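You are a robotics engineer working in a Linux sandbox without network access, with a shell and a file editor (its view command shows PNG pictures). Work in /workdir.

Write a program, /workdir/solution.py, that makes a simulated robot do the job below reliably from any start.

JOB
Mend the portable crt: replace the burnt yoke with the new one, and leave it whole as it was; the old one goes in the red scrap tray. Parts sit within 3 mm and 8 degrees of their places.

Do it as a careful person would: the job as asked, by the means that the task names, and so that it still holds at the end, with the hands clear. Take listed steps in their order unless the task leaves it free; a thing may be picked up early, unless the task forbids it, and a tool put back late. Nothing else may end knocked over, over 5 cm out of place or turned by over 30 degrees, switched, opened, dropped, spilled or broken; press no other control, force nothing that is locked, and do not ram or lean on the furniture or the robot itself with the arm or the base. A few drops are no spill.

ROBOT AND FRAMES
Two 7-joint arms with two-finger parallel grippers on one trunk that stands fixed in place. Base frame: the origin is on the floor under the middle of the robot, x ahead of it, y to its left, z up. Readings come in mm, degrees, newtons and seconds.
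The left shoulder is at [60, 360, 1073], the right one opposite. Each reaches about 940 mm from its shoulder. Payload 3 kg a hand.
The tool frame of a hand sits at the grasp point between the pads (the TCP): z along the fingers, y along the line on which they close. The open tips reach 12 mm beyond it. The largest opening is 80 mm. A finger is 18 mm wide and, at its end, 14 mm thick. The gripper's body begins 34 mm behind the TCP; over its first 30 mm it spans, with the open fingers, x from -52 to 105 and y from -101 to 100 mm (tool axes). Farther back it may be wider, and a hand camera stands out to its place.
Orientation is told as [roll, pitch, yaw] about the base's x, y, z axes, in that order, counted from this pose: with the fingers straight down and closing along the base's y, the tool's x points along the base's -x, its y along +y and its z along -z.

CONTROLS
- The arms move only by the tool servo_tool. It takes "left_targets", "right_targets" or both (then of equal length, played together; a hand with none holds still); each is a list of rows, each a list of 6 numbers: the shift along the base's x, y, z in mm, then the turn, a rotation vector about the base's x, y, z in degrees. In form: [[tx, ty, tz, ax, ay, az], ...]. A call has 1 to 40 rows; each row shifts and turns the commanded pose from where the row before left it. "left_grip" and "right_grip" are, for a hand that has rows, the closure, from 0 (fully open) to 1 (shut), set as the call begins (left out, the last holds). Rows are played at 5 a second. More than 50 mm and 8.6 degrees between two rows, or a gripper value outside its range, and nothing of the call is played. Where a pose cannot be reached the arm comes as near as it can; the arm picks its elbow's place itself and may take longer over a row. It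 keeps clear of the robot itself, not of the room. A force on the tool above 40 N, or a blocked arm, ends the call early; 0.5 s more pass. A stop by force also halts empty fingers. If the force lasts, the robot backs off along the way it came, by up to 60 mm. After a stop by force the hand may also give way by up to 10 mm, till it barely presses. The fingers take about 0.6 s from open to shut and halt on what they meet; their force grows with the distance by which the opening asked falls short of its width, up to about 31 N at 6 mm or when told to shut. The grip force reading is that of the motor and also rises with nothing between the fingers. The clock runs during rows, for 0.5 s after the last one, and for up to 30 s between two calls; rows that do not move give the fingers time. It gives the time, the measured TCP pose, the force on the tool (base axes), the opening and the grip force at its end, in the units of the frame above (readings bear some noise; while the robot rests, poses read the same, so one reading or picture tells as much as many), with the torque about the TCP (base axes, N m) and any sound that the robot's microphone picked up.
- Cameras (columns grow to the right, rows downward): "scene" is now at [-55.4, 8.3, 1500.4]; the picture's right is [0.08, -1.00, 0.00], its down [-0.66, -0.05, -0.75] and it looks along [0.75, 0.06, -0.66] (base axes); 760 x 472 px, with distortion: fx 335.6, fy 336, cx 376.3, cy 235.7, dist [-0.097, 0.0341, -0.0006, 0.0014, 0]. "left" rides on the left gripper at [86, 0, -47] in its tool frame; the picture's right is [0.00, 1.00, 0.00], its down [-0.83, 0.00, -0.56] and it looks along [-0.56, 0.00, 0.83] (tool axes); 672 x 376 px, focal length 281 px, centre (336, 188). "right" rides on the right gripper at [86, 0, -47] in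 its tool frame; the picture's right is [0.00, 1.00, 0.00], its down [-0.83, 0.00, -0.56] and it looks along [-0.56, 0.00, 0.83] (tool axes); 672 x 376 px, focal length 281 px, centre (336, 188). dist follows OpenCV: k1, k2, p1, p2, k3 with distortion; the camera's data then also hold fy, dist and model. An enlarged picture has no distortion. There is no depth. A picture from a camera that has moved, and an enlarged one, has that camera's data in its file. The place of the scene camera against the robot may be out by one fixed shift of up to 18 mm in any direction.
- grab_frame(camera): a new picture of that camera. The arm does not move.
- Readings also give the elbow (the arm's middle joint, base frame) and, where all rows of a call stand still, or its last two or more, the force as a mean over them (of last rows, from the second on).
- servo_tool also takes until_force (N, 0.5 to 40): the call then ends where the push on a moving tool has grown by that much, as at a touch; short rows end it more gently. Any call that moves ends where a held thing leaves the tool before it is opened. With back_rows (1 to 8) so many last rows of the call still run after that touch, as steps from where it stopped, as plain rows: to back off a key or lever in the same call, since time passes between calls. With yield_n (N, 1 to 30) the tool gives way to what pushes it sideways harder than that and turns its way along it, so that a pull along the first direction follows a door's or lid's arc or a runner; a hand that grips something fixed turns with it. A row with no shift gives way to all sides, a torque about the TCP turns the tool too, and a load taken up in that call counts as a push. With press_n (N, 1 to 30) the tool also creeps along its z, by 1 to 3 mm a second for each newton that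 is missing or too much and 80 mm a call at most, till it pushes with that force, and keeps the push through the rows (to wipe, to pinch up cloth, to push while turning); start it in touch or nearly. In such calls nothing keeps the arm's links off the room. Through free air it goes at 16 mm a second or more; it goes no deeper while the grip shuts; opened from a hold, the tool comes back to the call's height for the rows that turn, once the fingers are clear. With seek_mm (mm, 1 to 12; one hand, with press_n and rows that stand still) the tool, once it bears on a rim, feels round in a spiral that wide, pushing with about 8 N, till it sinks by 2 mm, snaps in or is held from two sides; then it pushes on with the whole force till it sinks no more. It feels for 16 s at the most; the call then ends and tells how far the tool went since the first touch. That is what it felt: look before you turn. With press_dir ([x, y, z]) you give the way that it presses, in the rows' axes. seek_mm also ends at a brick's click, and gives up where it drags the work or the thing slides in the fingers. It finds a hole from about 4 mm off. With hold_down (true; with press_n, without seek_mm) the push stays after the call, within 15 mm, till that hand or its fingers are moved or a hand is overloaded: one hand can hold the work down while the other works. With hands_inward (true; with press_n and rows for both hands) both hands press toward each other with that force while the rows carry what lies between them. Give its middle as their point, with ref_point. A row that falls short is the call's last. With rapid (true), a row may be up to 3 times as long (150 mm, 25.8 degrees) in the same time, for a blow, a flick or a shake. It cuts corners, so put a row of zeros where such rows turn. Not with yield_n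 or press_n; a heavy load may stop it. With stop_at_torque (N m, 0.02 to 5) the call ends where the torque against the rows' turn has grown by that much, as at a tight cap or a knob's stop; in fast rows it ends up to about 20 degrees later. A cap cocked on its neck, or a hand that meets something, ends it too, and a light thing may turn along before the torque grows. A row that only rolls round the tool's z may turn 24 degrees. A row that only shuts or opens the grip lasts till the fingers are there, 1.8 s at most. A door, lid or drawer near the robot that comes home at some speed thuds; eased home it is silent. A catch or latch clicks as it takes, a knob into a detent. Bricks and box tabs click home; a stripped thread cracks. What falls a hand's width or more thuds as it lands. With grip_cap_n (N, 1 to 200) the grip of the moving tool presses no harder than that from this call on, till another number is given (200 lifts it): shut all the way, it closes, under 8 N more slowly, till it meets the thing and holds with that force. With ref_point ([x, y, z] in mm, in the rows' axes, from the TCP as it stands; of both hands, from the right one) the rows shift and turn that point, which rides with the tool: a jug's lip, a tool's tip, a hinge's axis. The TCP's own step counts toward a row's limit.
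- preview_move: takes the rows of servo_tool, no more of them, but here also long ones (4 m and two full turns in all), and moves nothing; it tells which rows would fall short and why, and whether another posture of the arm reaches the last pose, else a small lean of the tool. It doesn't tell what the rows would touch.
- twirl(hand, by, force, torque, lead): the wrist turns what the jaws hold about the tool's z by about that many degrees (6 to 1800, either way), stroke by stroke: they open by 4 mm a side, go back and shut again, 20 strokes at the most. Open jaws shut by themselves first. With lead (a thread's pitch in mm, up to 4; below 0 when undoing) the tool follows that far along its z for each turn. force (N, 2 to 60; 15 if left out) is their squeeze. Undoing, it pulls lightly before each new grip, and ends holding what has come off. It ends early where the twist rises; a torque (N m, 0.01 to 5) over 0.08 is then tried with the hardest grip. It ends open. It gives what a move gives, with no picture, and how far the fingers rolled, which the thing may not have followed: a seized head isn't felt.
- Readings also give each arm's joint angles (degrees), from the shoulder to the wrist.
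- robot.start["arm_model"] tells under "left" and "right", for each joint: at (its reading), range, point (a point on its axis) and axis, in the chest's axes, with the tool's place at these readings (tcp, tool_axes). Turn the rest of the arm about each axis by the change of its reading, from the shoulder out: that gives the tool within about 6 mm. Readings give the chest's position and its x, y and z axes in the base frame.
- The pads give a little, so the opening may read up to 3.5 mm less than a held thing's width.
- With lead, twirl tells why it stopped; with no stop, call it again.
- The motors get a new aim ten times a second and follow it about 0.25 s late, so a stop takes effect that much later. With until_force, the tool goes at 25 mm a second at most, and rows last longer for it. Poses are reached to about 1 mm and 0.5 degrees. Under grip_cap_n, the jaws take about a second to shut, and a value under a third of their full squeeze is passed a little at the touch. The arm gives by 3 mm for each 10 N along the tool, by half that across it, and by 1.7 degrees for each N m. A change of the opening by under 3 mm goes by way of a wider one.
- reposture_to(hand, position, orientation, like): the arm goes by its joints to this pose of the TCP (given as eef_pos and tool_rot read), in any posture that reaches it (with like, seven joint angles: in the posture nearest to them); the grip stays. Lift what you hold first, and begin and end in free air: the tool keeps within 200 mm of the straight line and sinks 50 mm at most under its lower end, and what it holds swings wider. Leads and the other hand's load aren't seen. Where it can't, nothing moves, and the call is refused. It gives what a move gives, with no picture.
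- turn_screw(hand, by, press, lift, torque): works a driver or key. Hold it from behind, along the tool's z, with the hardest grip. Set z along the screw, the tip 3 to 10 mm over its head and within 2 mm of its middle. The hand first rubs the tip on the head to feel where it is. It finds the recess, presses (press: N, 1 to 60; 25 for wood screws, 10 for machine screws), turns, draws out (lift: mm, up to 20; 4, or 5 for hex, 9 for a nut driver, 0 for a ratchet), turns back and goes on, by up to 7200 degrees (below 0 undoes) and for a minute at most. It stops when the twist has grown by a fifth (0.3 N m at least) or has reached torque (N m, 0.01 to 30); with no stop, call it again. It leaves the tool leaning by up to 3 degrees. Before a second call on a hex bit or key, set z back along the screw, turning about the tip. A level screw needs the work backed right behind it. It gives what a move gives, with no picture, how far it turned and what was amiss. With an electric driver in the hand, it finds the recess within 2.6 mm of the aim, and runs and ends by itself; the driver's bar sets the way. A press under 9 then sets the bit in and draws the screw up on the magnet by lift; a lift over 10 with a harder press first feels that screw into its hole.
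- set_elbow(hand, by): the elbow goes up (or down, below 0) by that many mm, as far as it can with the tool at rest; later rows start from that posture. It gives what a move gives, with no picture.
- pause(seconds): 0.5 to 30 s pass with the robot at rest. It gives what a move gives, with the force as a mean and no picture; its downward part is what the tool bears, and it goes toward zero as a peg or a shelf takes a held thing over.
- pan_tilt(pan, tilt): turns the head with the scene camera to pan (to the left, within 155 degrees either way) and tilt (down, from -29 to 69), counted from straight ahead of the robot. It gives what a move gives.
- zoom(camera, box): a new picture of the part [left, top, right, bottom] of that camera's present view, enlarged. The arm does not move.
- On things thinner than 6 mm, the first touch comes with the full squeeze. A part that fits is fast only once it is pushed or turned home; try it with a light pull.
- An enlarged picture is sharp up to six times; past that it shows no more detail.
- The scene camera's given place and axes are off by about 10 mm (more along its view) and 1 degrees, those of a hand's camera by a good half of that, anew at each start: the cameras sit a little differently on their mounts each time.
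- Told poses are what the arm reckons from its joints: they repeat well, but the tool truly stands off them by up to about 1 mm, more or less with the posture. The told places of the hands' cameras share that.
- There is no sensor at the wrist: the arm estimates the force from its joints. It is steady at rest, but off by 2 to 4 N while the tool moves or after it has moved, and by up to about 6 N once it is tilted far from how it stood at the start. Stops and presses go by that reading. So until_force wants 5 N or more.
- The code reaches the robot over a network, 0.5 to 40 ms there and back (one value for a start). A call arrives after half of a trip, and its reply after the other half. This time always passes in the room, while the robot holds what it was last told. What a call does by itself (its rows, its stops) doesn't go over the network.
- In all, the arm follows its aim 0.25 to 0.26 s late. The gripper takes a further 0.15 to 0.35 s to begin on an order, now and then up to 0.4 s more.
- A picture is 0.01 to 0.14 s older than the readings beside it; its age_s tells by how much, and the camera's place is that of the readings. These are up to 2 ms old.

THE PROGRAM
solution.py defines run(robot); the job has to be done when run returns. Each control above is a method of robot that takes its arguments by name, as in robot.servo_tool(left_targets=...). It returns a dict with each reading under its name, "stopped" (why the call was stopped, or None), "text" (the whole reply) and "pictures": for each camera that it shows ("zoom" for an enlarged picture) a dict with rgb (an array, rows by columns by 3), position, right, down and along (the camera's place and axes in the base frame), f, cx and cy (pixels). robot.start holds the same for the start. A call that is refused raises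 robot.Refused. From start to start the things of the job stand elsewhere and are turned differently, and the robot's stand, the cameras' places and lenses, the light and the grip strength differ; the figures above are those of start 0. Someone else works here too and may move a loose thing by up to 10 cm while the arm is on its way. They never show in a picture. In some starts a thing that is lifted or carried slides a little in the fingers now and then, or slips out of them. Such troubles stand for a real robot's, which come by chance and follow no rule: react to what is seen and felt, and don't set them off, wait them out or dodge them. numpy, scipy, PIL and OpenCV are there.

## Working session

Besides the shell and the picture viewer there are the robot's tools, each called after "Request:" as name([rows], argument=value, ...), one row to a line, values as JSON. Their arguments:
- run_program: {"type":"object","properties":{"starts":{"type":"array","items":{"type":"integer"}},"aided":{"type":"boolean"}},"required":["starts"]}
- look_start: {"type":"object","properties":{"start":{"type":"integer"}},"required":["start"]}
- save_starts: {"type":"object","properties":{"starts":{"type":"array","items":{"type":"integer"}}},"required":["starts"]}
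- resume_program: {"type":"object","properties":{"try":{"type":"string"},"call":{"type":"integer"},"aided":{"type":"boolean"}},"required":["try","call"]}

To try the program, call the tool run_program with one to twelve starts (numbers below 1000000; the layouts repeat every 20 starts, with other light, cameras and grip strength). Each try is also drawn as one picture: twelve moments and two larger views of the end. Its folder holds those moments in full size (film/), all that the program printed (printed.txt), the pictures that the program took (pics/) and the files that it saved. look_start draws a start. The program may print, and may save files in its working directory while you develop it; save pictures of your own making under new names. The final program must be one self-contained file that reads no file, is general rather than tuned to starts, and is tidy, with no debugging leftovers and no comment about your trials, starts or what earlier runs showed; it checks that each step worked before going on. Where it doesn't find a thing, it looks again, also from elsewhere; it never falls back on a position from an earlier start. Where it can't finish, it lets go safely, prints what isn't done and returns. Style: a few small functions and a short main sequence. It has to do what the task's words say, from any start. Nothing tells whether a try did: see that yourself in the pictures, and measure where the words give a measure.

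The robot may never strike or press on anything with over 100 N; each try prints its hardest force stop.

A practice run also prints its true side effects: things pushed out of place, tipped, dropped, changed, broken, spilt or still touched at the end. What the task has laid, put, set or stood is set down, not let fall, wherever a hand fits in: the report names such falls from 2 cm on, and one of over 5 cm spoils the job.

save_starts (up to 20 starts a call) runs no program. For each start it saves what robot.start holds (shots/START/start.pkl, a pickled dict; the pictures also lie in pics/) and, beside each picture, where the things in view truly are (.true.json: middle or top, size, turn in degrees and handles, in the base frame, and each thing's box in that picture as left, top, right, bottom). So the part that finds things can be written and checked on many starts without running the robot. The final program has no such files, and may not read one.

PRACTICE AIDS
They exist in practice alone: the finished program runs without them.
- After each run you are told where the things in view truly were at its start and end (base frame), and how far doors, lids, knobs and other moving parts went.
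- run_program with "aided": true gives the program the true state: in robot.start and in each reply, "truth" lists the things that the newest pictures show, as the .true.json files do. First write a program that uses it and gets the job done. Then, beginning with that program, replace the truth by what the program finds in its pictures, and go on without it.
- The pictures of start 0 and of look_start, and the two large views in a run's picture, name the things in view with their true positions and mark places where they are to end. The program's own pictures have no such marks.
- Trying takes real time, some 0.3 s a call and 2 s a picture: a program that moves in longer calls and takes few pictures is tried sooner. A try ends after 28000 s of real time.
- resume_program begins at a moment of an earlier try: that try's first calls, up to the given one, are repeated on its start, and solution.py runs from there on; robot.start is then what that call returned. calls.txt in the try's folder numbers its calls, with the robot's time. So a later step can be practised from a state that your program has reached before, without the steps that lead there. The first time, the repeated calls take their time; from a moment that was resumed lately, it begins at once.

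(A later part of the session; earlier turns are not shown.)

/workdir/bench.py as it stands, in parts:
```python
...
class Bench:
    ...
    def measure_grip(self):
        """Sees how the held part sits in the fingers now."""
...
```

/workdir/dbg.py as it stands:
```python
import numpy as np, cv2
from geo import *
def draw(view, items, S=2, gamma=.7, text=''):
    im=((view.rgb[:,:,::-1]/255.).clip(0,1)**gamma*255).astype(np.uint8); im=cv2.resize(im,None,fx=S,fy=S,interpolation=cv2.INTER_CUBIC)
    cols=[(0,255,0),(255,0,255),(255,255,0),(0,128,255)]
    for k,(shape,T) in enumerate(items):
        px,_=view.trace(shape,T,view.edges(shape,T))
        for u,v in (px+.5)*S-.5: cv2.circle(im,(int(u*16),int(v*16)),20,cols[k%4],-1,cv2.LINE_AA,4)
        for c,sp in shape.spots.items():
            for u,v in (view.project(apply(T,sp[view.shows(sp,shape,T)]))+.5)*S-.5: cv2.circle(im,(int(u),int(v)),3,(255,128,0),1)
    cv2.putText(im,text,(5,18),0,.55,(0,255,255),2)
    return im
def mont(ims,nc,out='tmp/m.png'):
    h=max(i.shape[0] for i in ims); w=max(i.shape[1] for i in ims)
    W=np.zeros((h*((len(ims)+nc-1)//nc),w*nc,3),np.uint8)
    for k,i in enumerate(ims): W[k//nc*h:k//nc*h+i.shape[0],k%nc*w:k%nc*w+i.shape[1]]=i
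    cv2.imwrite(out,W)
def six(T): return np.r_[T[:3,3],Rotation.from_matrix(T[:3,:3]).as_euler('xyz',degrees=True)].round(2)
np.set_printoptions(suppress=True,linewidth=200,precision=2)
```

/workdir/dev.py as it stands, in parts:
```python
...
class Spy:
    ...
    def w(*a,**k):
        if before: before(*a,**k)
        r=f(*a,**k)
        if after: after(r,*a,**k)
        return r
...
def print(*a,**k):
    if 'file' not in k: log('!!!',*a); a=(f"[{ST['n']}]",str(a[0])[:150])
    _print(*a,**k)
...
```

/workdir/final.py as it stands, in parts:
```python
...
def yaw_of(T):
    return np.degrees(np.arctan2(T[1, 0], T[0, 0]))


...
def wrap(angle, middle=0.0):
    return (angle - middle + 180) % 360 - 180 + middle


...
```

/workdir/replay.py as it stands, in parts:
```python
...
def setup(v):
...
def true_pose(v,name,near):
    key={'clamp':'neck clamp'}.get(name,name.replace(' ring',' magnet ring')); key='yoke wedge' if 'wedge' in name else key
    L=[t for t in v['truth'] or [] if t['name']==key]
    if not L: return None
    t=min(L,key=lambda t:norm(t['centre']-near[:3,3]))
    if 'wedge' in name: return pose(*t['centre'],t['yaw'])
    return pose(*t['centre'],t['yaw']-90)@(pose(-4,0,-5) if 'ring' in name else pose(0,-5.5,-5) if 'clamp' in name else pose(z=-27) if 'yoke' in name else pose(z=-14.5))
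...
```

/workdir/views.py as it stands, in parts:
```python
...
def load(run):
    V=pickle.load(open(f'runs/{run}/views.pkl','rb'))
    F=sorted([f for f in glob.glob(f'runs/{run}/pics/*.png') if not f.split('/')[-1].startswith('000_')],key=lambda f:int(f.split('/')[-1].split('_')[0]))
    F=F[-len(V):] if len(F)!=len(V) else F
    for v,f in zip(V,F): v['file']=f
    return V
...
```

```bash
cd /workdir && cat bench.py
```

```text
from hand import *  # BUILD

# ---------------------------------------------------------------- the bench: what lies where

TURNS = (0, 15, -15, 28, -28)  # by which a grip may differ from a part's own side
LYING_FREE = (3, 3, 4, 4, 4, 4)
LYING_FLAT = (3, 3, 0.2, 0.1, 0.1, 4)


def spun(T, step):
    return [T @ pose(yaw=yaw) for yaw in range(0, 360, step)]


def steadied(view, part, expected, T):
    """One picture tells height and lean only roughly: where they are about as expected, they are so."""
    offset = inv(expected) @ T
    flat = at_height(levelled(offset), 0)
    return refine(view, part.shape, expected @ flat, LYING_FLAT)[1] if close_to(offset, flat, 2.5, 130 / part.radius) else T


@lru_cache
def hand_shape(gap):
    return Shape(HAND_BODY + fingers(gap))


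class Bench:
    def __init__(self, robot):
        self.left, self.right = Hand(robot, "left"), Hand(robot, "right")
        self.hand = self.left  # the one at work
        self.burnt, self.new = yoke("burnt yoke"), yoke("new yoke", "white")
        self.stack, self.wedges = neck_parts(), wedges()
        self.parts = [self.burnt, self.new] + self.stack + self.wedges
        self.tube = None
        self.table = TABLE_HEIGHT
        self.fixtures = {}  # name: (shape, pose)
        self.bare = None  # spots of the table: x, y and the room around them

    def home(self, part):
        return self.tube @ part.seat

    def on_tube(self, part):
        return part.T is not None and part.T[2, 3] > self.table + 40 and part is not self.hand.part

    def others(self, part):
        return [(other.shape, other.T) for other in self.parts if other is not part and other.T is not None]

    def set_tube(self, T):
        for part in filter(self.on_tube, self.parts):
            part.T = T @ inv(self.tube) @ part.T
        self.tube = T
        self.fixtures.update(funnel=(FUNNEL, T), glass=(GLASS, T))

    # ---- getting about

    def room(self, T, gap, part=None, grip=None):
        """How far the hand at T, and the part if it is held by that grip, stay from other things."""
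        bodies = [(hand_shape(round(gap)), T)] + ([] if grip is None else [(part.shape, T @ inv(grip))])
        things = self.others(part) + list(self.fixtures.values())
        return min((distance_between(*body, *thing) for body in bodies for thing in things), default=np.inf)

    def lifted_clear(self, T, margin=20):
        hand = self.hand
        T = at_height(T, max(T[2, 3], self.table + 15 + margin + (hand.part.hold if hand.part else 0)))
        while (room := self.room(T, hand.gap, hand.part, hand.grip if hand.part else None)) < margin:
            T = raised(T, max(6, margin - room))
        return T

    def travel(self, goal):
        """Goes there low over what is in the way; an empty hand makes a wide turn upright."""
        hand = self.hand
        path = hand.line(hand.T, goal, 30)
        if abs(hand.twist(goal) - hand.twist(hand.T)) > 100 and not hand.part:
            middle = levelled(path[len(path) // 2])
            path = hand.line(hand.T, middle, 30) + hand.line(middle, goal, 30)
        path = [hand.T] + path
        heights = maximum_filter1d([self.lifted_clear(T)[2, 3] for T in path], 3)
        heights = np.minimum(np.maximum.accumulate(heights), np.maximum.accumulate(heights[::-1])[::-1])
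        hand.move(*map(at_height, path, heights), goal)

    def withdraw(self):
        """Takes the hand at work to its rest, and its arm to an easy posture."""
        with suppress(Mishap):
            self.travel(self.hand.rest)
        if self.hand.T[2, 3] > self.table + 330:
            self.hand.relax()

    def use(self, hand):
        if hand is not self.hand:
            self.withdraw()
            self.hand = hand

    def overlook(self, x, y, height=420):
        """Takes the camera over that place, looking straight down."""
        yaw = self.hand.bearing(pose(x, y)) - 95 * self.hand.outward
        self.travel(pose(x, y, self.table + height, yaw, pitch=34))

    def viewpoint(self, T, side=0, height=70):
        """A pose that shows what is at T, from the given side of it if the wrist allows."""
        hand = self.hand
        yaws = [yaw_of(T) + side + turn for turn in TURNS] + [hand.bearing(T) - 110 * hand.outward]
        poses = [pose(*T[:3, 3], yaw) @ pose(45, 0, height, pitch=SLANT) for yaw in yaws]
        return self.lifted_clear(next(T for T in poses if hand.strain(T) < 0.8))

    # ---- finding things

    def look(self, T, radius, part=None):
        view = self.hand.view(T, radius)
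        view.blockers += self.others(part) + ([(GLASS, self.tube)] if part and self.tube is not None else [])
        return view

    def ground(self, x, y):
        """The pose of a thing that lies at that place, on the table or on the funnel."""
        local = apply(inv(self.tube), (x, y, self.table))
        planes = FUNNEL.planes[0][FUNNEL.planes[0][:, 2] > 0.1]
        heights = -(planes[:, :3] @ local + planes[:, 3]) / planes[:, 2]
        if FUNNEL.distance(local[None]) > 1:
            return pose(x, y, self.table)
        lean = np.cross((0, 0, 1), self.tube[:3, :3] @ planes[heights.argmin(), :3])
        return moved(pose(x, y, self.table + heights.min()), turn=np.degrees(lean))

    def is_part(self, view, part, score, T):
        """Whether a fit is good, is in the part's place or has its colours, and isn't another part."""
        in_place = part.T is not None and any(close_to(T, place, 5, 180) for place in (part.T, self.home(part)))
        return (score > part.least_score
                and (in_place or all(colour_share(view, part.shape, T, colour) > 0.4 for colour in part.colours))
                and not any(apart(T, place)[0] < 5 + 0.1 * part.radius for _, place in self.others(part)))

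    def sightings(self, view, part, around, reach, ground):
        """Poses within reach of a place at which the picture may show the part, the likeliest first."""
        steps = np.arange(-reach, reach + 1, 70)
        places = [ground(around[0] + x, around[1] + y) for x in steps for y in steps]
        rough = [max((slide_match(view, part.shape, T, 42) for T in spun(place, 24)), key=itemgetter(0))
                 for place in places]
        rough = [T for _, T in sorted(rough, key=itemgetter(0), reverse=True)[:10]]
        hits = [match(view, part.shape, spun(ground(*T[:2, 3]), 12), 12, LYING_FREE)
                for k, T in enumerate(rough) if not any(close_to(T, better, 8, 180) for better in rough[:k])]
        return [T for score, T in sorted(hits, key=itemgetter(0), reverse=True)
                if self.is_part(view, part, 1.3 * score, T)]

    def inspect(self, part, guess):
        """Looks closely at that place. Gives the part's pose if it is there."""
        self.travel(self.viewpoint(guess, part.side, part.hold + 70))
        view = self.look(raised(guess, part.hold / 2), part.radius + 25, part)
        _, T = match(view, part.shape, spun(guess, 15), 25, LYING_FREE)
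        score, T = match(view, part.shape, spun(T, 6), 3, LYING_FREE)
        return steadied(view, part, guess, T) if self.is_part(view, part, score, T) else None

    def likely_places(self, part):
        x, y = self.tube[:2, 3]
        lookouts = [(x - 60, y + 330 * self.hand.outward), (x - 40, y), (x - 120, y + 500 * self.hand.outward),
                    (x + 60, y + 170 * self.hand.outward), (x - 150, y - 120 * self.hand.outward)]
        if part.T is not None:
            lookouts.insert(0, part.T[:2, 3])
            if not part.lost:
                yield part.T
            elif norm(part.T[:2, 3] - (x, y)) < 30:
                yield self.home(part)
        for lookout in lookouts:
            with suppress(Mishap):
                self.overlook(*lookout, height=320)
            yield from self.sightings(self.look(None, 0, part), part, lookout, 210, self.ground)[:2]

    def locate(self, part):
        self.hand.set_gap(80)
        for guess in self.likely_places(part):
            if (T := self.inspect(part, guess)) is not None:
                part.T, part.lost = T, False
                return
        raise Failure(f"the {part.name} is nowhere to be seen")

    def measure_tube(self):
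        """Finds the tube anew from where the hand is. It may lean a little, by the camera's error."""
        view = self.look(raised(self.tube, 60), 135)
        T = at_height(levelled(self.tube), self.table)
        for reach, turns in ((60, range(-12, 13, 3)), (6, [0])):
            score, T = match(view, TUBE, [T @ pose(yaw=yaw) for yaw in turns], reach, (3, 3, 0.01, 0.2, 0.2, 3))
        if score < 0.35:
            raise Mishap("the tube isn't where it was")
        self.set_tube(T)

    def measure_wedge(self, wedge):
        view, home, T = self.look(wedge.T, 50, wedge), self.home(wedge), wedge.T
        for _ in range(2):
            drawn = (inv(home) @ T)[0, 3]
            guess = at_height(T, home[2, 3] + drawn * WEDGE_DRAWN[2, 3] / WEDGE_DRAWN[0, 3])
            score, T = match(view, WEDGE, [guess @ pose(yaw=yaw) for yaw in range(-16, 17, 8)], 12, LYING_FLAT)
        if score < wedge.least_score:
            raise Mishap(f"the {wedge.name} isn't to be seen")
        wedge.T = T

    def measure_grip(self):
        """Sees how the held part sits in the fingers now."""
        hand, part = self.hand, self.hand.part
        view = hand.view(raised(part.T, part.hold / 2), part.radius + 12)
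        guesses = [raised(part.T, dz) for dz in (0, -3, -6)]
        score, T = match(view, part.shape, guesses, 8, (3, 3, 4, 4, 4, 3))
        if score < 0.8 * part.least_score:
            raise Mishap(f"the {part.name} doesn't sit well in the fingers")
        part.T = steadied(view, part, part.T, T)
        hand.grip = inv(part.T) @ hand.T

    def survey(self):
        """Looks over this hand's side of the table for bare wood, the leaflet, the tray and loose parts."""
        hand, (x, y) = self.hand, self.tube[:2, 3]
        self.overlook(x - 60, y + 300 * hand.outward)
        hand.set_gap(0)
        view = hand.view()
        grid = np.stack(np.meshgrid(x + np.arange(-260, 400, 2.0), y + np.arange(0, 660, 2.0) * hand.outward,
                                    [self.table]), axis=-1)[:, :, 0]
        wood = bare_wood(view, grid)
        room = 2 * cv2.distanceTransform(np.uint8(wood), cv2.DIST_L2, 5)
        self.bare = np.dstack([grid[..., :2], room])[::12, ::12].reshape(-1, 3)
        self.fixtures.update(find_leaflet(view, grid, wood, x + 90) if hand is self.left else find_tray(view, self.table))
        for part in self.parts:
            if part.T is not None and not self.on_tube(part) and (part.T[1, 3] - y) * hand.outward > 150:
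                if match(view, part.shape, [part.T], 8, LYING_FLAT)[0] < 0.7 * part.least_score:
                    part.T = (self.sightings(view, part, part.T[:2, 3], 105, self.ground) + [part.T])[0]


def largest_patch(mask):
    _, labels, stats, _ = cv2.connectedComponentsWithStats(np.uint8(mask), connectivity=4)
    return labels == 1 + np.argmax(np.r_[stats[1:, cv2.CC_STAT_AREA], 0])


def bare_wood(view, grid):
    """The widest stretch of the grid on which the picture has no edges."""
    pixels = view.project(grid)
    light = sample(view.smooth, pixels).max(axis=2)
    slope = np.hypot(*[norm(sample(slope, pixels), axis=2) for slope in view.slopes])
    plain = (slope < 0.06 * (light + 20)) & (light > 25)
    return largest_patch(cv2.morphologyEx(np.uint8(plain), cv2.MORPH_OPEN, np.ones((9, 9))))


def find_leaflet(view, grid, wood, beyond):
    """The leaflet is the large white patch behind the work; it leans away from the robot."""
    colours = sample(view.smooth, view.project(grid))
    red, _, blue = np.moveaxis(colours / np.median(colours[wood], axis=0), 2, 0)
    patch = largest_patch((blue > 1.4) & (blue > 1.25 * red) & (grid[..., 0] > beyond) & ~wood)
    if patch.sum() < 1500:
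        return {}
    foot = grid[patch][cv2.convexHull(np.float32(grid[patch][:, :2]), returnPoints=False).ravel()]
    return {"leaflet": (Shape([np.r_[foot, foot + (60, 0, 270)]]), np.eye(4))}


def find_tray(view, table):
    """The tray's rim is the outline of the large red patch."""
    rim = view.on_level(np.argwhere(largest_patch(view.colour_map("red")))[:, ::-1], table + 32)
    if len(rim):
        middle, sides, yaw = cv2.minAreaRect(np.float32(rim[:, :2]))
        if 145 < min(sides) and max(sides) < 190:
            return {"tray": (TRAY, pose(*middle, table, yaw))}
    return {}
```

```bash
cd /workdir && cat job.py dev.py
```

```text
from bench import *  # BUILD

# ---------------------------------------------------------------- the steps

TRIES = 7


def wake(bench, hand):
    """Brings a hand to rest, having learnt how its camera sits."""
    bench.hand = hand
    for x in (560, 640, 480):
        bench.overlook(x, 330 * hand.outward)
        if hand.find_own_fingers():
            return bench.withdraw()
    raise Failure(f"the {hand.side} camera doesn't show its fingers")


def find_socket_board(bench):
    board = bench.stack[-1]
    for lookout in ((630, 0), (630, 200), (560, -200), (450, 0), (780, 50)):
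        bench.overlook(*lookout)
        for guess in bench.sightings(bench.hand.view(), board, lookout, 175,
                                     lambda x, y: pose(x, y, bench.table) @ board.seat)[:2]:
            if (T := bench.inspect(board, guess)) is not None:
                return levelled(T)
    raise Failure("the tube is nowhere to be seen")


def true_camera(bench, guess):
    """Turns the camera's mount till the socket board lies at one place from two heights; gives its pose."""
    hand, sights = bench.hand, []
    for height in (230, 75):
        bench.travel(bench.viewpoint(guess, height=height))
        view = hand.view(raised(guess, 16), 48)
        score, T = match(view, BOARD, [guess], 12, (3, 3, 5, 0.3, 0.3, 3))
        if score < 0.5:
            raise Failure(f"the {hand.side} camera doesn't show the socket board")
        sights.append((hand.T[:3, 3], apply(T, (0, 0, 16)) - hand.T[:3, 3]))
    gone, seen = np.subtract(*sights)
    turn = np.degrees(np.cross(gone, seen) / (norm(gone) * norm(seen)))
    hand.correct_mount(view, hand.T, moved(hand.T, turn=turn))
    return levelled(moved(hand.T, turn=turn) @ inv(hand.T) @ T)


def get_to_know(bench):
    for hand in (bench.right, bench.left):
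        wake(bench, hand)
    tube = true_camera(bench, find_socket_board(bench)) @ inv(bench.stack[-1].seat)
    bench.table = tube[2, 3]
    bench.set_tube(tube)
    for part in [bench.burnt] + bench.wedges + bench.stack:
        part.T = bench.home(part)
    bench.use(bench.right)
    true_camera(bench, bench.stack[-1].T)
    bench.use(bench.left)
    bench.survey()
    bench.locate(bench.new)


def choose_grip(bench, part):
    """A slanted grip that also serves at the neck, else an upright one by which to turn the part."""
    hand, home = bench.hand, bench.home(part)
    slanted = [(max(hand.strain(part.T @ grip), hand.strain(home @ grip)), grip, [part.T @ grip, home @ grip])
               for grip in map(part.slanted_grip, TURNS) if hand.twist(part.T @ grip) * hand.twist(home @ grip) > 0]
    upright = [(hand.strain(part.T @ grip), grip, [part.T @ grip])
               for turn in TURNS for grip in map(part.upright_grip, (turn, turn + 180))]
    for options in (slanted, upright):
        for strain, grip, stations in sorted(options, key=lambda option: max(option[0], 0.7)):
            free = (options is slanted and close_to(part.T, home, 5, 180)
                    or bench.room(part.T @ grip, part.width + 22, part) > -0.5)
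            if strain <= 1 and free and hand.can_reach(*stations, raised(stations[-1], 90)):
                return grip
    raise Mishap(f"there is no way to take the {part.name}")


def lower_onto(bench, part, grip):
    """Brings the open fingers down beside the part and shuts them."""
    hand, goal = bench.hand, part.T @ grip
    hand.set_gap(part.width + 22)
    bench.travel(bench.lifted_clear(goal))
    if hand.move(raised(goal, 5), step=5, feel=10):
        raise Mishap(f"the fingers met something above the {part.name}")
    hand.place(raised(goal, 5))
    if hand.move(goal, step=1, feel=6):
        hand.move(raised(hand.T, 1.5), step=1)
    hand.grasp(part)


def lift(bench):
    """Raises the hand, with what it holds, straight up till it is clear."""
    hand = bench.hand
    goal = bench.lifted_clear(raised(hand.T, 10), margin=8)
    if not hand.part:
        hand.move(goal, step=12)
    elif hand.move(raised(hand.T, 8), step=1.5, feel=22) or hand.move(goal, step=5, feel=14):
        name = hand.part.name
        hand.set_gap(hand.gap + 16)
        raise Mishap(f"the {name} doesn't come free")


def let_go(bench):
    bench.hand.set_gap(bench.hand.gap + 20)
    lift(bench)


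def set_down(bench, goal):
    hand, part = bench.hand, bench.hand.part
    bench.bare = bench.bare[norm(bench.bare[:, :2] - goal[:2, 3], axis=1) > 100]
    bench.travel(bench.lifted_clear(raised(goal, 35) @ hand.grip))
    if hand.move(raised(goal, 12) @ hand.grip, step=5, feel=9):
        raise Mishap(f"something is in the way of the {part.name}")
    hand.move(raised(goal, 0.5) @ hand.grip, step=1.5, feel=7)
    let_go(bench)
    part.T = goal


def park(bench, part):
    """Sets the held part on bare wood, turned so that a slanted hand can take it to the neck."""
    hand, slanted = bench.hand, part.slanted_grip()
    way = np.sign(hand.twist(bench.home(part) @ slanted)) * hand.outward
    spots = bench.bare[(bench.bare[:, 2] > part.radius + 8) & (bench.bare[:, 0] < bench.tube[0, 3] + 100)]
    cost = norm(spots[:, :2] - part.T[:2, 3], axis=1) - 10 * spots[:, 2].clip(max=part.radius + 30)
    for x, y, _ in spots[np.argsort(cost)]:
        for twist in (125, 103, 142):
            goal = pose(x, y, bench.table, hand.bearing(pose(x, y)) + way * twist - part.side)
            if (hand.strain(goal @ hand.grip) <= 1
                    and all(bench.room(goal @ grip, part.width + 22, part) > 10 for grip in (slanted, hand.grip))
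                    and hand.can_reach(goal @ hand.grip)):
                return set_down(bench, goal)
    raise Mishap(f"there is no room to set the {part.name} down")


def scrap(bench, part):
    hand, tray = bench.hand, bench.fixtures["tray"][1]
    yaw = hand.bearing(tray) - 125 * hand.outward - yaw_of(hand.grip)
    set_down(bench, pose(*tray[:2, 3], bench.table + 4, yaw))


def push_home(bench, part):
    """Slides the held part down the neck. Tells whether it reached its seat and, if it latches, clicked."""
    hand, home = bench.hand, bench.home(part)
    hand.place(bench.tube @ pose(z=NECK_TOP + 5) @ hand.grip)
    if hand.move(raised(home, 5) @ hand.grip, step=3, feel=9):
        return False
    hand.move(raised(home, -5 if part.latches else -0.5) @ hand.grip, step=1, feel=14 if part.latches else 8)
    return "heard" in hand.heard if part.latches else part.T[2, 3] < home[2, 3] + 3


def mount(bench, part):
    hand = bench.hand
    for _ in range(3):
        over = bench.tube @ pose(z=NECK_TOP + 12) @ hand.grip
        bench.travel(moved(over, levelled(over)[:3, 0] * (part.radius + 30)))
        bench.measure_grip()
        bench.measure_tube()
        if push_home(bench, part):
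            let_go(bench)
            part.T = bench.home(part)
            return
        lift(bench)
    raise Mishap(f"the {part.name} doesn't go onto the neck")


def is_off(bench, part):
    return not bench.on_tube(part)


def is_scrapped(bench, part):
    if not bench.on_tube(part):
        bench.survey()
    if "tray" not in bench.fixtures:
        raise Mishap("the scrap tray isn't to be seen")
    return np.all(abs(apply(inv(bench.fixtures["tray"][1]), part.T[:3, 3])) < (35, 35, 12))


def is_seated(bench, part):
    if not close_to(part.T, bench.home(part), 30, 180):
        return False
    bench.measure_tube()
    miss = inv(bench.home(part)) @ part.T
    return abs(miss[2, 3]) < 3.5 and close_to(at_height(miss, 0), pose(), 2.6, 5.5)


def bring(bench, hand, part, put, has_arrived):
    """Takes a part from wherever it is and puts it, till a look shows that it has arrived."""
    bench.use(hand)
    for _ in range(TRIES):
        try:
            if hand.part:
                park(bench, part)
            bench.withdraw()
            bench.survey()
            bench.locate(part)
            if has_arrived(bench, part):
                return
            grip = choose_grip(bench, part)
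            lower_onto(bench, part, grip)
            lift(bench)
            (park if put is mount and grip[2, 2] > 0.9 else put)(bench, part)
            bench.locate(part)
            if has_arrived(bench, part):
                return
        except Mishap as mishap:
            print(f"Trying again: {mishap}.")
            with suppress(Mishap):
                lift(bench)
    raise Failure(f"the {part.name} could not be put in its place")


def slide(bench, wedge, goal):
    hand = bench.hand
    beside = bench.home(wedge) @ pose(6, 0, 16) @ WEDGE_GRIP
    hand.set_gap(wedge.width + 22)
    bench.travel(raised(beside, 70))
    if hand.move(beside, step=5, feel=10) or hand.move(wedge.T @ WEDGE_GRIP, step=3, feel=10):
        raise Mishap(f"the hand met something above the {wedge.name}")
    hand.grasp(wedge)
    hand.grip[1, 3] = 0  # the fingers have pushed the wedge to their middle
    hand.place(raised(goal, 0.5) @ hand.grip, step=1, feel=12)
    hand.set_gap(wedge.width + 22)
    hand.move(beside, raised(beside, 70), step=10)


def shift_wedge(bench, wedge, offset, within):
    """Slides a wedge to that offset from its seat, making up for each miss, till a look shows it there."""
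    bench.use(bench.left if wedge.T[1, 3] > 0 else bench.right)
    aim = None
    for attempt in range(TRIES):
        try:
            bench.hand.set_gap(80)
            bench.travel(bench.viewpoint(bench.tube, height=NECK_TOP + 45))
            bench.measure_tube()
            bench.measure_wedge(wedge)
            now = inv(bench.home(wedge)) @ wedge.T
            if close_to(now, offset, within + 0.2 * attempt, 4):
                return
            aim = offset if aim is None or not close_to(now, offset, 4, 8) else aim @ inv(now) @ offset
            slide(bench, wedge, bench.home(wedge) @ aim)
        except Mishap as mishap:
            print(f"Trying again: {mishap}.")
            with suppress(Mishap):
                let_go(bench)
            bench.withdraw()
    raise Failure(f"the {wedge.name} could not be slid to its place")


def steps(bench):
    left, right = bench.left, bench.right
    for part in reversed(bench.stack):
        yield f"take off the {part.name}", partial(bring, bench, left, part, park, is_off)
    for wedge in bench.wedges:
        yield f"draw back the {wedge.name}", partial(shift_wedge, bench, wedge, WEDGE_DRAWN, 2.6)
    yield "scrap the burnt yoke", partial(bring, bench, right, bench.burnt, scrap, is_scrapped)
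    yield "fit the new yoke", partial(bring, bench, left, bench.new, mount, is_seated)
    for wedge in bench.wedges:
        yield f"push in the {wedge.name}", partial(shift_wedge, bench, wedge, pose(), 1.4)
    for part in bench.stack:
        yield f"put back the {part.name}", partial(bring, bench, left, part, mount, is_seated)


def finish(bench):
    """Sets down whatever is still held and takes the hand away."""
    hand = bench.hand
    with suppress(Mishap, hand.robot.Refused):
        if hand.part:
            hand.move(at_height(hand.T, bench.table), step=2, feel=8)
            let_go(bench)
    with suppress(hand.robot.Refused):
        bench.withdraw()


def run(robot):
    bench = Bench(robot)
    to_do = [("find the tube and the new yoke", partial(get_to_know, bench)), *steps(bench)]
    try:
        while to_do:
            to_do[0][1]()
            del to_do[0]
        print("The yoke is replaced and the tube is whole again.")
    except (Failure, Mishap, robot.Refused) as trouble:
        print(f"Stopped: {trouble}. Not done: {'; '.join(name for name, _ in to_do)}.")
    finish(bench)

# ======== dev logging
import pickle, time, traceback, sys
np.set_printoptions(suppress=True,linewidth=200,precision=1)
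LOG=open('log.txt','w'); PICS=[]; ST={'truth':{},'t':0,'n':0}
def log(*a): print(f"[{ST['n']} {ST['t']:.0f}]",*a,file=LOG,flush=True)
def six(T): return np.r_[T[:3,3],Rotation.from_matrix(T[:3,:3]).as_euler('xyz',degrees=True)].round(1)
def true_pose(name,near):
    key={'clamp':'neck clamp'}.get(name,name.replace(' ring',' magnet ring')); key='yoke wedge' if 'wedge' in name else key
    L=ST['truth'].get(key)
    if not L: return None
    t=min(L,key=lambda t:norm(t['centre']-near[:3,3]))
    if 'wedge' in name: return pose(*t['centre'],t['yaw']),t['tilt']
    return pose(*t['centre'],t['yaw']-90)@(pose(-4,0,-5) if 'ring' in name else pose(0,-5.5,-5) if 'clamp' in name else pose(z=-27) if 'yoke' in name else pose(z=-14.5)),t['tilt']
def err(name,T):
    r=true_pose(name,T)
    return '' if r is None else f"ERR {(T[:3,3]-r[0][:3,3])} yaw {wrap(yaw_of(T)-yaw_of(r[0])):.1f} truetilt {r[1]}"
class Spy:
    def __init__(s,r): s.r=r; s.start=r.start; s.Refused=r.Refused
    def __getattr__(s,name):
        f=getattr(s.r,name)
        def g(**kw):
            ST['n']+=1
            try: o=f(**kw)
            except Exception as e: log('REFUSED',name,e); raise
            ST['t']=o.get('time',ST['t']); T={}
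            for t in o.get('truth',[]): T.setdefault(t['name'],[]).append(t)
            ST['truth'].update(T)
            ex=[l[:230] for l in o['text'].split('\n') if not l.startswith(('time','left_','right_','chest','head pan','left joints allow','right joints allow'))]
            who=[fr.name for fr in traceback.extract_stack()[:-1] if fr.name not in('play','move','w','view','look')][-2:]
            if name in('servo_tool','reposture_to','set_elbow'):
                sd=kw.get('hand') or ('left' if 'left_targets' in kw else 'right')
                e=np.array(o[sd+'_eef_pos'])-ST['goal'][:3,3] if 'goal' in ST else ''
                log('  ','/'.join(who),sd[0],len(kw.get(sd+'_targets',[])),np.array(o[sd+'_eef_pos']),np.round(o[sd+'_tool_rot']).astype(int),'e',e,'g',o[sd+'_finger_gap'],'F',np.array(o[sd+'_wrist_force']),'q',np.round(o[sd+'_joint angles']).astype(int),*ex)
            elif name=='preview_move':
                if 'short' in o['text']: log('   preview',*ex)
            elif 'pictures' in o and o['pictures']:
                p=list(o['pictures'].values())[0]; h=ST['bench'].hand; b=ST['bench']
                PICS.append(dict(n=ST['n'],tag=who,pic={k:v for k,v in p.items() if k!='rgb'},name=name,side=h.side,H=h.T,gap=h.gap,mount=h.mount,truth=o.get('truth'),tube=b.tube,table=b.table,parts={q.name:q.T for q in b.parts}))
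            return o
        return g
def spy(owner,name,after=None,before=None):
    f=owner[name] if isinstance(owner,dict) else getattr(owner,name)
    def w(*a,**k):
        if before: before(*a,**k)
        r=f(*a,**k)
        if after: after(r,*a,**k)
        return r
    owner.__setitem__(name,w) if isinstance(owner,dict) else setattr(owner,name,w)
G=globals()
spy(Bench,'__init__',lambda r,b,*a: ST.update(bench=b))
spy(Hand,'move',lambda *a,**k: ST.pop('goal',0),lambda h,*g,**k: ST.update(goal=g[-1]))
spy(G,'match',lambda r,*a: ST.update(score=round(float(r[0]),2)))
spy(Bench,'is_part',lambda r,b,v,p,s,T: log(' see',p.name,r,'score %.2f'%s,[round(float(colour_share(v,p.shape,T,c)),2) for c in p.shape.spots],six(T),err(p.name,T)))
spy(Bench,'measure_tube',lambda r,b: log(' tube',ST['score'],six(b.tube@pose(z=222))))
spy(Bench,'measure_grip',lambda r,b: log(' grip',ST['score'],'change',six(inv(ST['was'])@b.hand.part.T),err(b.hand.part.name,b.hand.part.T)),lambda b: ST.update(was=b.hand.part.T))
spy(Bench,'survey',lambda r,b: log(' survey',{k:six(v[1]) if k=='tray' else v[0].points.min(0) for k,v in b.fixtures.items() if k in('tray','leaflet')},int((b.bare[:,2]>45).sum())))
spy(Hand,'correct_mount',lambda r,h,*a: log(' mount',h.side,ST['score'],h.mount[:3,3],(turn_between(np.eye(4),h.mount)*100).round()))
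spy(G,'bring',None,lambda b,h,p,*a: log('=== bring',p.name))
spy(G,'shift_wedge',lambda r,b,w,*o: log(' wedge ok',ST['score'],six(inv(b.home(w))@w.T),err(w.name,w.T)),lambda b,p,*a: log('=== wedge',p.name))
spy(G,'slide',None,lambda b,w,g: log(' wedge',ST['score'],six(inv(b.home(w))@w.T),err(w.name,w.T)))
spy(G,'get_to_know',lambda r,b: log(' tube',six(b.tube),err('burnt yoke',b.burnt.T)))
_print=print
def print(*a,**k):
    if 'file' not in k: log('!!!',*a); a=(f"[{ST['n']}]",str(a[0])[:150])
    _print(*a,**k)
_run=run
def run(robot):
    t=time.time(); c=time.process_time()
    try: _run(Spy(robot))
    except Exception: log(traceback.format_exc()); _print(traceback.format_exc()[-700:])
    _print('real %.0f cpu %.0f'%(time.time()-t,time.process_time()-c))
    pickle.dump(PICS,open('views.pkl','wb')); LOG.close()
```

View /workdir/start0/pics/000_scene.png

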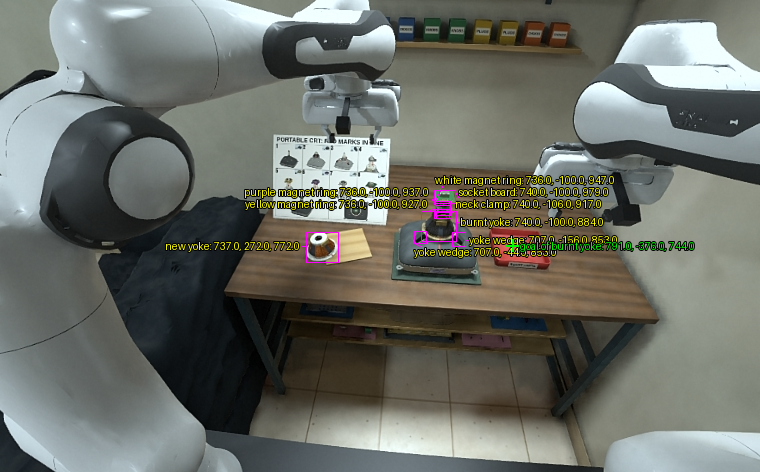

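```bash
cd /workdir && ls runs | tail -12; cat key.sh seg.sh show.py replay.py views.py tmp/wood.py; ls runs/015_start0 | head; nproc; free -g
```

```text
011_start22
011_start3
012_start22
013_start13
014_start0
014_start13
015_start0
015_start11
015_start14
015_start2
015_start3
015_start5
#!/bin/bash
grep -v -E '^\[[0-9]+ [0-9]+\]    |False score' runs/$1/log.txt | sed -E 's/ +/ /g; s/\[ /[/g; s/truetilt 0//; s/array//g' | grep -v survey | cut -c1-${2:-170}
#!/bin/bash
awk -F'[][ ]' -v a=$2 -v b=$3 '$2>=a && $2<=b' runs/$1/log.txt | sed -E 's/ +/ /g; s/\[ /[/g; s/truetilt 0//; s/array//g' | cut -c1-${4:-330}
# show.py ncols run:n,n,... run:n...
import sys
from views import *
from dbg import *
ims=[]
for a in sys.argv[2:]:
    run,ns=a.split(':'); V=load(run)
    for n in ns.split(','):
        v=min(V,key=lambda v:abs(v['n']-int(n))); im=cv2.imread(v['file']); im=((im/255)**.75*255).astype(np.uint8); cv2.putText(im,f"{run} {v['n']} {v['tag'][-1]}",(5,18),0,.55,(0,255,255),2); ims.append(im)
mont(ims,int(sys.argv[1]))
# offline re-run of the looks of a run: python3 replay.py RUN [tag...]
import sys,time
from views import *
from dbg import *
class R: start=pickle.load(open('shots/13/start.pkl','rb'))
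B=Bench(R)
def setup(v):
    b=B; b.hand=getattr(b,v['side']); b.hand.T=v['H']; b.hand.gap=v['gap']; b.hand.part=None
    for p in b.parts: p.T=None
    b.tube=v['tube']
    if b.tube is not None: b.table=v.get('table',b.tube[2,3]); b.set_tube(b.tube)
    for p in b.parts:
        p.T=v['parts'][p.name]
        if p.T is not None and v['gap']<60 and norm(p.T[:2,3]-v['H'][:2,3])<8 and v['H'][2,3]-p.T[2,3]<70: b.hand.part=p; b.hand.grip=inv(p.T)@v['H']
    def vw(*a): b.last=view(v); return b.last
    b.hand.view=vw; b.travel=lambda *a:None
    return b
def true_pose(v,name,near):
    key={'clamp':'neck clamp'}.get(name,name.replace(' ring',' magnet ring')); key='yoke wedge' if 'wedge' in name else key
    L=[t for t in v['truth'] or [] if t['name']==key]
    if not L: return None
    t=min(L,key=lambda t:norm(t['centre']-near[:3,3]))
    if 'wedge' in name: return pose(*t['centre'],t['yaw'])
    return pose(*t['centre'],t['yaw']-90)@(pose(-4,0,-5) if 'ring' in name else pose(0,-5.5,-5) if 'clamp' in name else pose(z=-27) if 'yoke' in name else pose(z=-14.5))
def looked_at(b,v):
    w=view(v); c=np.array(w.rgb.shape[1::-1])/2
    P=[p for p in b.parts if p.T is not None and (('wedge' in p.name)==('wedge' in v['tag'][-1]))]
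    if 'wedge' in v['tag'][-1]: return min(P,key=lambda p:norm(w.project(p.T[:3,3])-c))
    return min(P,key=lambda p:norm(p.T[:3,3]+(0,0,p.hold+70)-v['H'][:3,3]))
if __name__=='__main__':
  ims=[]
  for run in sys.argv[1].split(','):
    for v in load(run):
        tag=v['tag'][-1]
        if v['tube'] is None: continue
        b=setup(v); t=time.time()
        try:
          if tag=='measure_tube' and ('tube' in sys.argv or 'wedge' in sys.argv and 'wedge' in v['tag'][0]):
            b.measure_tube(); tube=b.tube
            if 'tube' in sys.argv: print(v['n'],v['tag'][0],v['side'],'%.2f'%refine(b.last,TUBE,tube,[.01]*6)[0],six(tube@pose(z=222)),(tube@pose(z=113))[:2,3],'%.1fs'%(time.time()-t))
          elif 'wedge' in tag and 'wedge' in sys.argv:
            p=looked_at(b,v); b.tube=tube; b.measure_wedge(p); print(v['n'],p.name,'%.2f'%refine(b.last,WEDGE,p.T,[.01]*6)[0],six(inv(b.home(p))@p.T),p.T[:3,3],true_pose(v,p.name,p.T)[:3,3] if v['truth'] else ''); ims.append(draw(b.last,[(WEDGE,p.T)],1)[60:-60,200:-200])
          elif tag=='inspect' and 'inspect' in sys.argv:
            p=looked_at(b,v); T=b.inspect(p,p.T); G=true_pose(v,p.name,p.T)
            print(v['n'],p.name,None if T is None else ('%.2f'%refine(b.last,p.shape,T,[.01]*6)[0],six(T) if G is None else six(inv(G)@T)),'%.1fs'%(time.time()-t))
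        except Mishap as m: print(v['n'],m)
  if ims: mont(ims[:24],6)
import pickle,glob,cv2,numpy as np
from bench import *
def load(run):
    V=pickle.load(open(f'runs/{run}/views.pkl','rb'))
    F=sorted([f for f in glob.glob(f'runs/{run}/pics/*.png') if not f.split('/')[-1].startswith('000_')],key=lambda f:int(f.split('/')[-1].split('_')[0]))
    F=F[-len(V):] if len(F)!=len(V) else F
    for v,f in zip(V,F): v['file']=f
    return V
def view(v,blockers=True):
    p=dict(v['pic']); p['rgb']=cv2.imread(v['file'])[:,:,::-1]
    return View(p,v['mount'],[(Shape(fingers(v['gap'])),v['H'])] if blockers else [])
def at(V,n): return next(v for v in V if v['n']==n)
import sys; sys.path.insert(0,'.')
from replay import *
import bench
ims=[]
for a in sys.argv[1:]:
    run,n=a.split(':'); v=min([v for v in load(run) if v['tag'][-1]=='survey'],key=lambda v:abs(v['n']-int(n))); w=view(v); x,y=v['tube'][:2,3]; o=1 if v['side']=='left' else -1
    grid=np.stack(np.meshgrid(x+np.arange(-260,400,2.),y+np.arange(0,700,2.)*o,[740.]),axis=-1)[:,:,0]
    wood=bare_wood(w,grid); room=2*cv2.distanceTransform(np.uint8(wood),cv2.DIST_L2,5)
    im=((sample(w.rgb,w.project(grid))[:,:,::-1]/255)**.7*255).astype(np.uint8).copy()
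    for m,c in((wood,(0,255,0)),(room>41,(255,0,255))): cv2.drawContours(im,cv2.findContours(np.uint8(m),cv2.RETR_LIST,1)[0],-1,c,1)
    cv2.putText(im,a,(3,12),0,.4,(0,255,255)); ims.append(im)
mont(ims,4)
calls.txt
film
film.png
log.txt
pics
printed.txt
solution.py
views.pkl
2
               total        used        free      shared  buff/cache   available
Mem:               3           0           3           0           0           3
Swap:              0           0           0
```

```bash
cd /workdir && grep -n -E "survey|===|!!!" runs/015_start0/log.txt | grep -v "survey/" | cut -c1-140 | head -40; grep -n -E " survey|===|!!!" runs/015_start2/log.txt | grep -v "survey/"| cut -c1-140 | head -30
```

```text
34:[27 70]  survey {'leaflet': array([887.9, -28.1, 740.2])} 103
49:[32 90] === bring socket board
54:[37 107]  survey {'leaflet': array([887.9, -28.1, 740.2])} 102
75:[59 145] === bring white ring
80:[64 159]  survey {'leaflet': array([887.9, -28.1, 740.2])} 83
101:[86 197] === bring purple ring
106:[91 212]  survey {'leaflet': array([887.9, -28.1, 740.2])} 84
126:[112 249] === bring yellow ring
131:[117 264]  survey {'leaflet': array([887.9, -28.1, 740.2])} 82
154:[141 307] === bring clamp
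159:[146 321]  survey {'leaflet': array([887.9, -28.1, 740.2])} 59
173:[161 356] !!! Trying again: something is in the way of the clamp.
177:[165 360] !!! Trying again: the left hand was held up: stopped in row 5 (left hand): the force on the tool passed its limit at 40 N (the
180:[167 363] !!! Trying again: there is no room to set the clamp down.
183:[169 366] !!! Trying again: there is no room to set the clamp down.
186:[171 369] !!! Trying again: there is no room to set the clamp down.
189:[173 372] !!! Trying again: there is no room to set the clamp down.
192:[175 375] !!! Trying again: there is no room to set the clamp down.
195:[177 378] !!! Stopped: the clamp could not be put in its place. Not done: take off the clamp; draw back the wedge at -60 degrees; draw b
33:[27 70]  survey {'leaflet': array([725.6,  49.7, 740.4])} 174
47:[32 89] === bring socket board
52:[37 104]  survey {'leaflet': array([725.6,  49.7, 740.4])} 171
72:[58 141] === bring white ring
77:[63 155]  survey {'leaflet': array([725.6,  49.7, 740.4])} 142
97:[84 193] === bring purple ring
102:[89 206]  survey {'leaflet': array([725.6,  49.7, 740.4])} 122
123:[111 246] === bring yellow ring
128:[116 259]  survey {'leaflet': array([725.6,  49.7, 740.4])} 108
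140:[128 283] !!! Trying again: there is no room to set the yellow ring down.
143:[130 287] !!! Trying again: there is no room to set the yellow ring down.
146:[132 290] !!! Trying again: there is no room to set the yellow ring down.
149:[134 293] !!! Trying again: there is no room to set the yellow ring down.
152:[136 297] !!! Trying again: there is no room to set the yellow ring down.
155:[138 300] !!! Trying again: there is no room to set the yellow ring down.
158:[140 304] !!! Trying again: there is no room to set the yellow ring down.
161:[142 307] !!! Stopped: the yellow ring could not be put in its place. Not done: take off the yellow ring; take off the clamp; draw back 
```

```bash
cd /workdir && python3 tmp/wood.py 015_start0:27 015_start0:146 015_start2:27 015_start2:116 015_start3:27 015_start5:27 015_start11:27 015_start14:27
```

```text
(no output)
```

View /workdir/tmp/m.png

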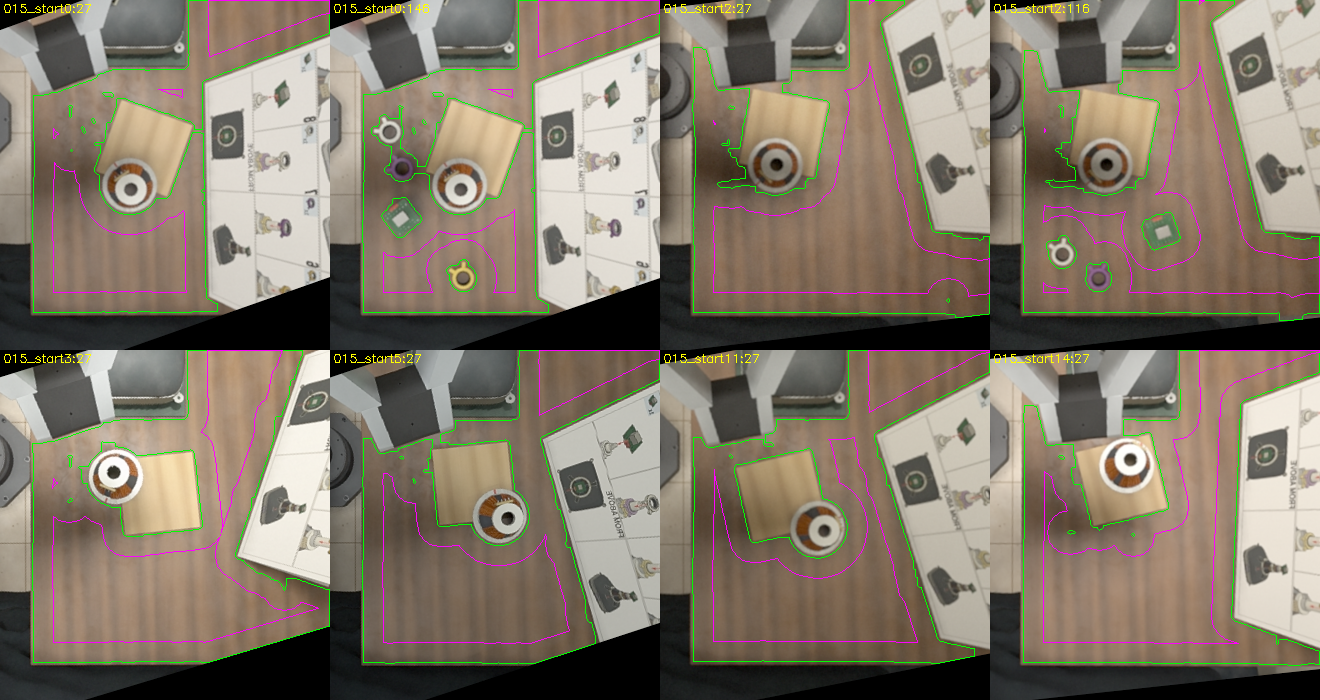

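```bash
cd /workdir && cat > tmp/yawg.py <<'E'
import sys; sys.path.insert(0,'.')
from replay import *
for run in sys.argv[1:]:
    V=load(run)
    for i,v in enumerate(V):
        if v['tag'][-1]=='measure_grip':
            b=setup(v); p=b.hand.part
            if p is None: continue
            G=true_pose(v,p.name,p.T)
            if G is None: continue
            plan=wrap(yaw_of(v['H'])-yaw_of(p.T)); tr=wrap(yaw_of(v['H'])-yaw_of(G))
            try: b.measure_grip(); m=wrap(yaw_of(v['H'])-yaw_of(p.T))
            except Mishap: m=np.nan
            nxt=next((w for w in V[i+1:] if w['tag'][-1]=='inspect'),None)
            G2=true_pose(nxt,p.name,p.T) if nxt else None
            print(run,v['n'],p.name,'plan %.1f true %.1f meas %.1f'%(plan,tr,m),'gap',v['gap'],'end %.1f'%wrap(yaw_of(G2)-180) if G2 is not None else '')
E
python3 tmp/yawg.py 014_start13 015_start3 015_start5 015_start11 015_start14 | grep -v nan
```

```text
014_start13 282 new yoke plan -0.5 true -0.4 meas 0.7 gap 53.8 end 0.0
014_start13 370 clamp plan -90.1 true -90.1 meas -90.2 gap 32.0 end 0.0
014_start13 399 yellow ring plan 0.1 true -0.3 meas -0.0 gap 40.6 end 0.0
014_start13 437 purple ring plan -0.0 true -1.0 meas 0.0 gap 41.0 end 1.0
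014_start13 477 white ring plan -0.2 true 0.0 meas -0.3 gap 40.6 end 1.0
014_start13 506 socket board plan -0.1 true 0.2 meas 0.2 gap 25.3 end 0.0
015_start3 285 new yoke plan 0.3 true 0.1 meas 0.7 gap 53.5 end 1.0
015_start3 379 clamp plan -90.1 true -89.9 meas -89.8 gap 32.3 end 0.0
015_start3 409 yellow ring plan 0.1 true -0.2 meas 0.5 gap 40.9 end 0.0
015_start3 440 purple ring plan -0.2 true -2.2 meas -0.2 gap 40.9 end 2.0
015_start3 469 white ring plan -0.1 true -0.2 meas -0.3 gap 40.9 end 0.0
015_start3 501 socket board plan -0.1 true -0.3 meas 0.2 gap 25.4 end 0.0
015_start3 509 socket board plan -2.2 true -2.3 meas -2.2 gap 25.4 end 0.0
015_start5 309 new yoke plan 0.2 true 0.2 meas 1.1 gap 53.6 end 1.0
015_start5 404 clamp plan -90.0 true -95.3 meas -95.1 gap 31.6 end 0.0
015_start5 436 yellow ring plan 0.4 true 0.2 meas 0.3 gap 40.9 end 0.0
015_start5 466 purple ring plan -0.2 true -0.1 meas -0.8 gap 40.9 end 0.0
015_start5 496 white ring plan 0.3 true 0.1 meas 0.1 gap 40.9 end 0.0
015_start5 528 socket board plan 0.0 true 0.1 meas 0.1 gap 25.2 end 0.0
015_start11 311 new yoke plan 16.0 true 16.5 meas 13.3 gap 53.5 end -3.0
015_start11 393 clamp plan -90.1 true -90.1 meas -90.0 gap 32.0 end 1.0
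015_start11 423 yellow ring plan 15.0 true 15.2 meas 14.5 gap 39.9 end 0.0
015_start11 454 purple ring plan 15.0 true 13.9 meas 13.1 gap 39.9 end -1.0
015_start11 486 white ring plan 14.9 true 15.2 meas 14.8 gap 39.9 end 0.0
015_start14 298 new yoke plan 15.1 true 17.2 meas 14.7 gap 53.4 end -3.0
015_start14 380 clamp plan -90.6 true -90.4 meas -90.7 gap 32.0 end 0.0
015_start14 409 yellow ring plan 14.6 true 14.7 meas 14.2 gap 40.0 end 0.0
015_start14 438 purple ring plan 15.0 true 15.4 meas 15.2 gap 39.8 end 0.0
015_start14 468 white ring plan 14.9 true 15.0 meas 15.0 gap 40.0 end 0.0
```

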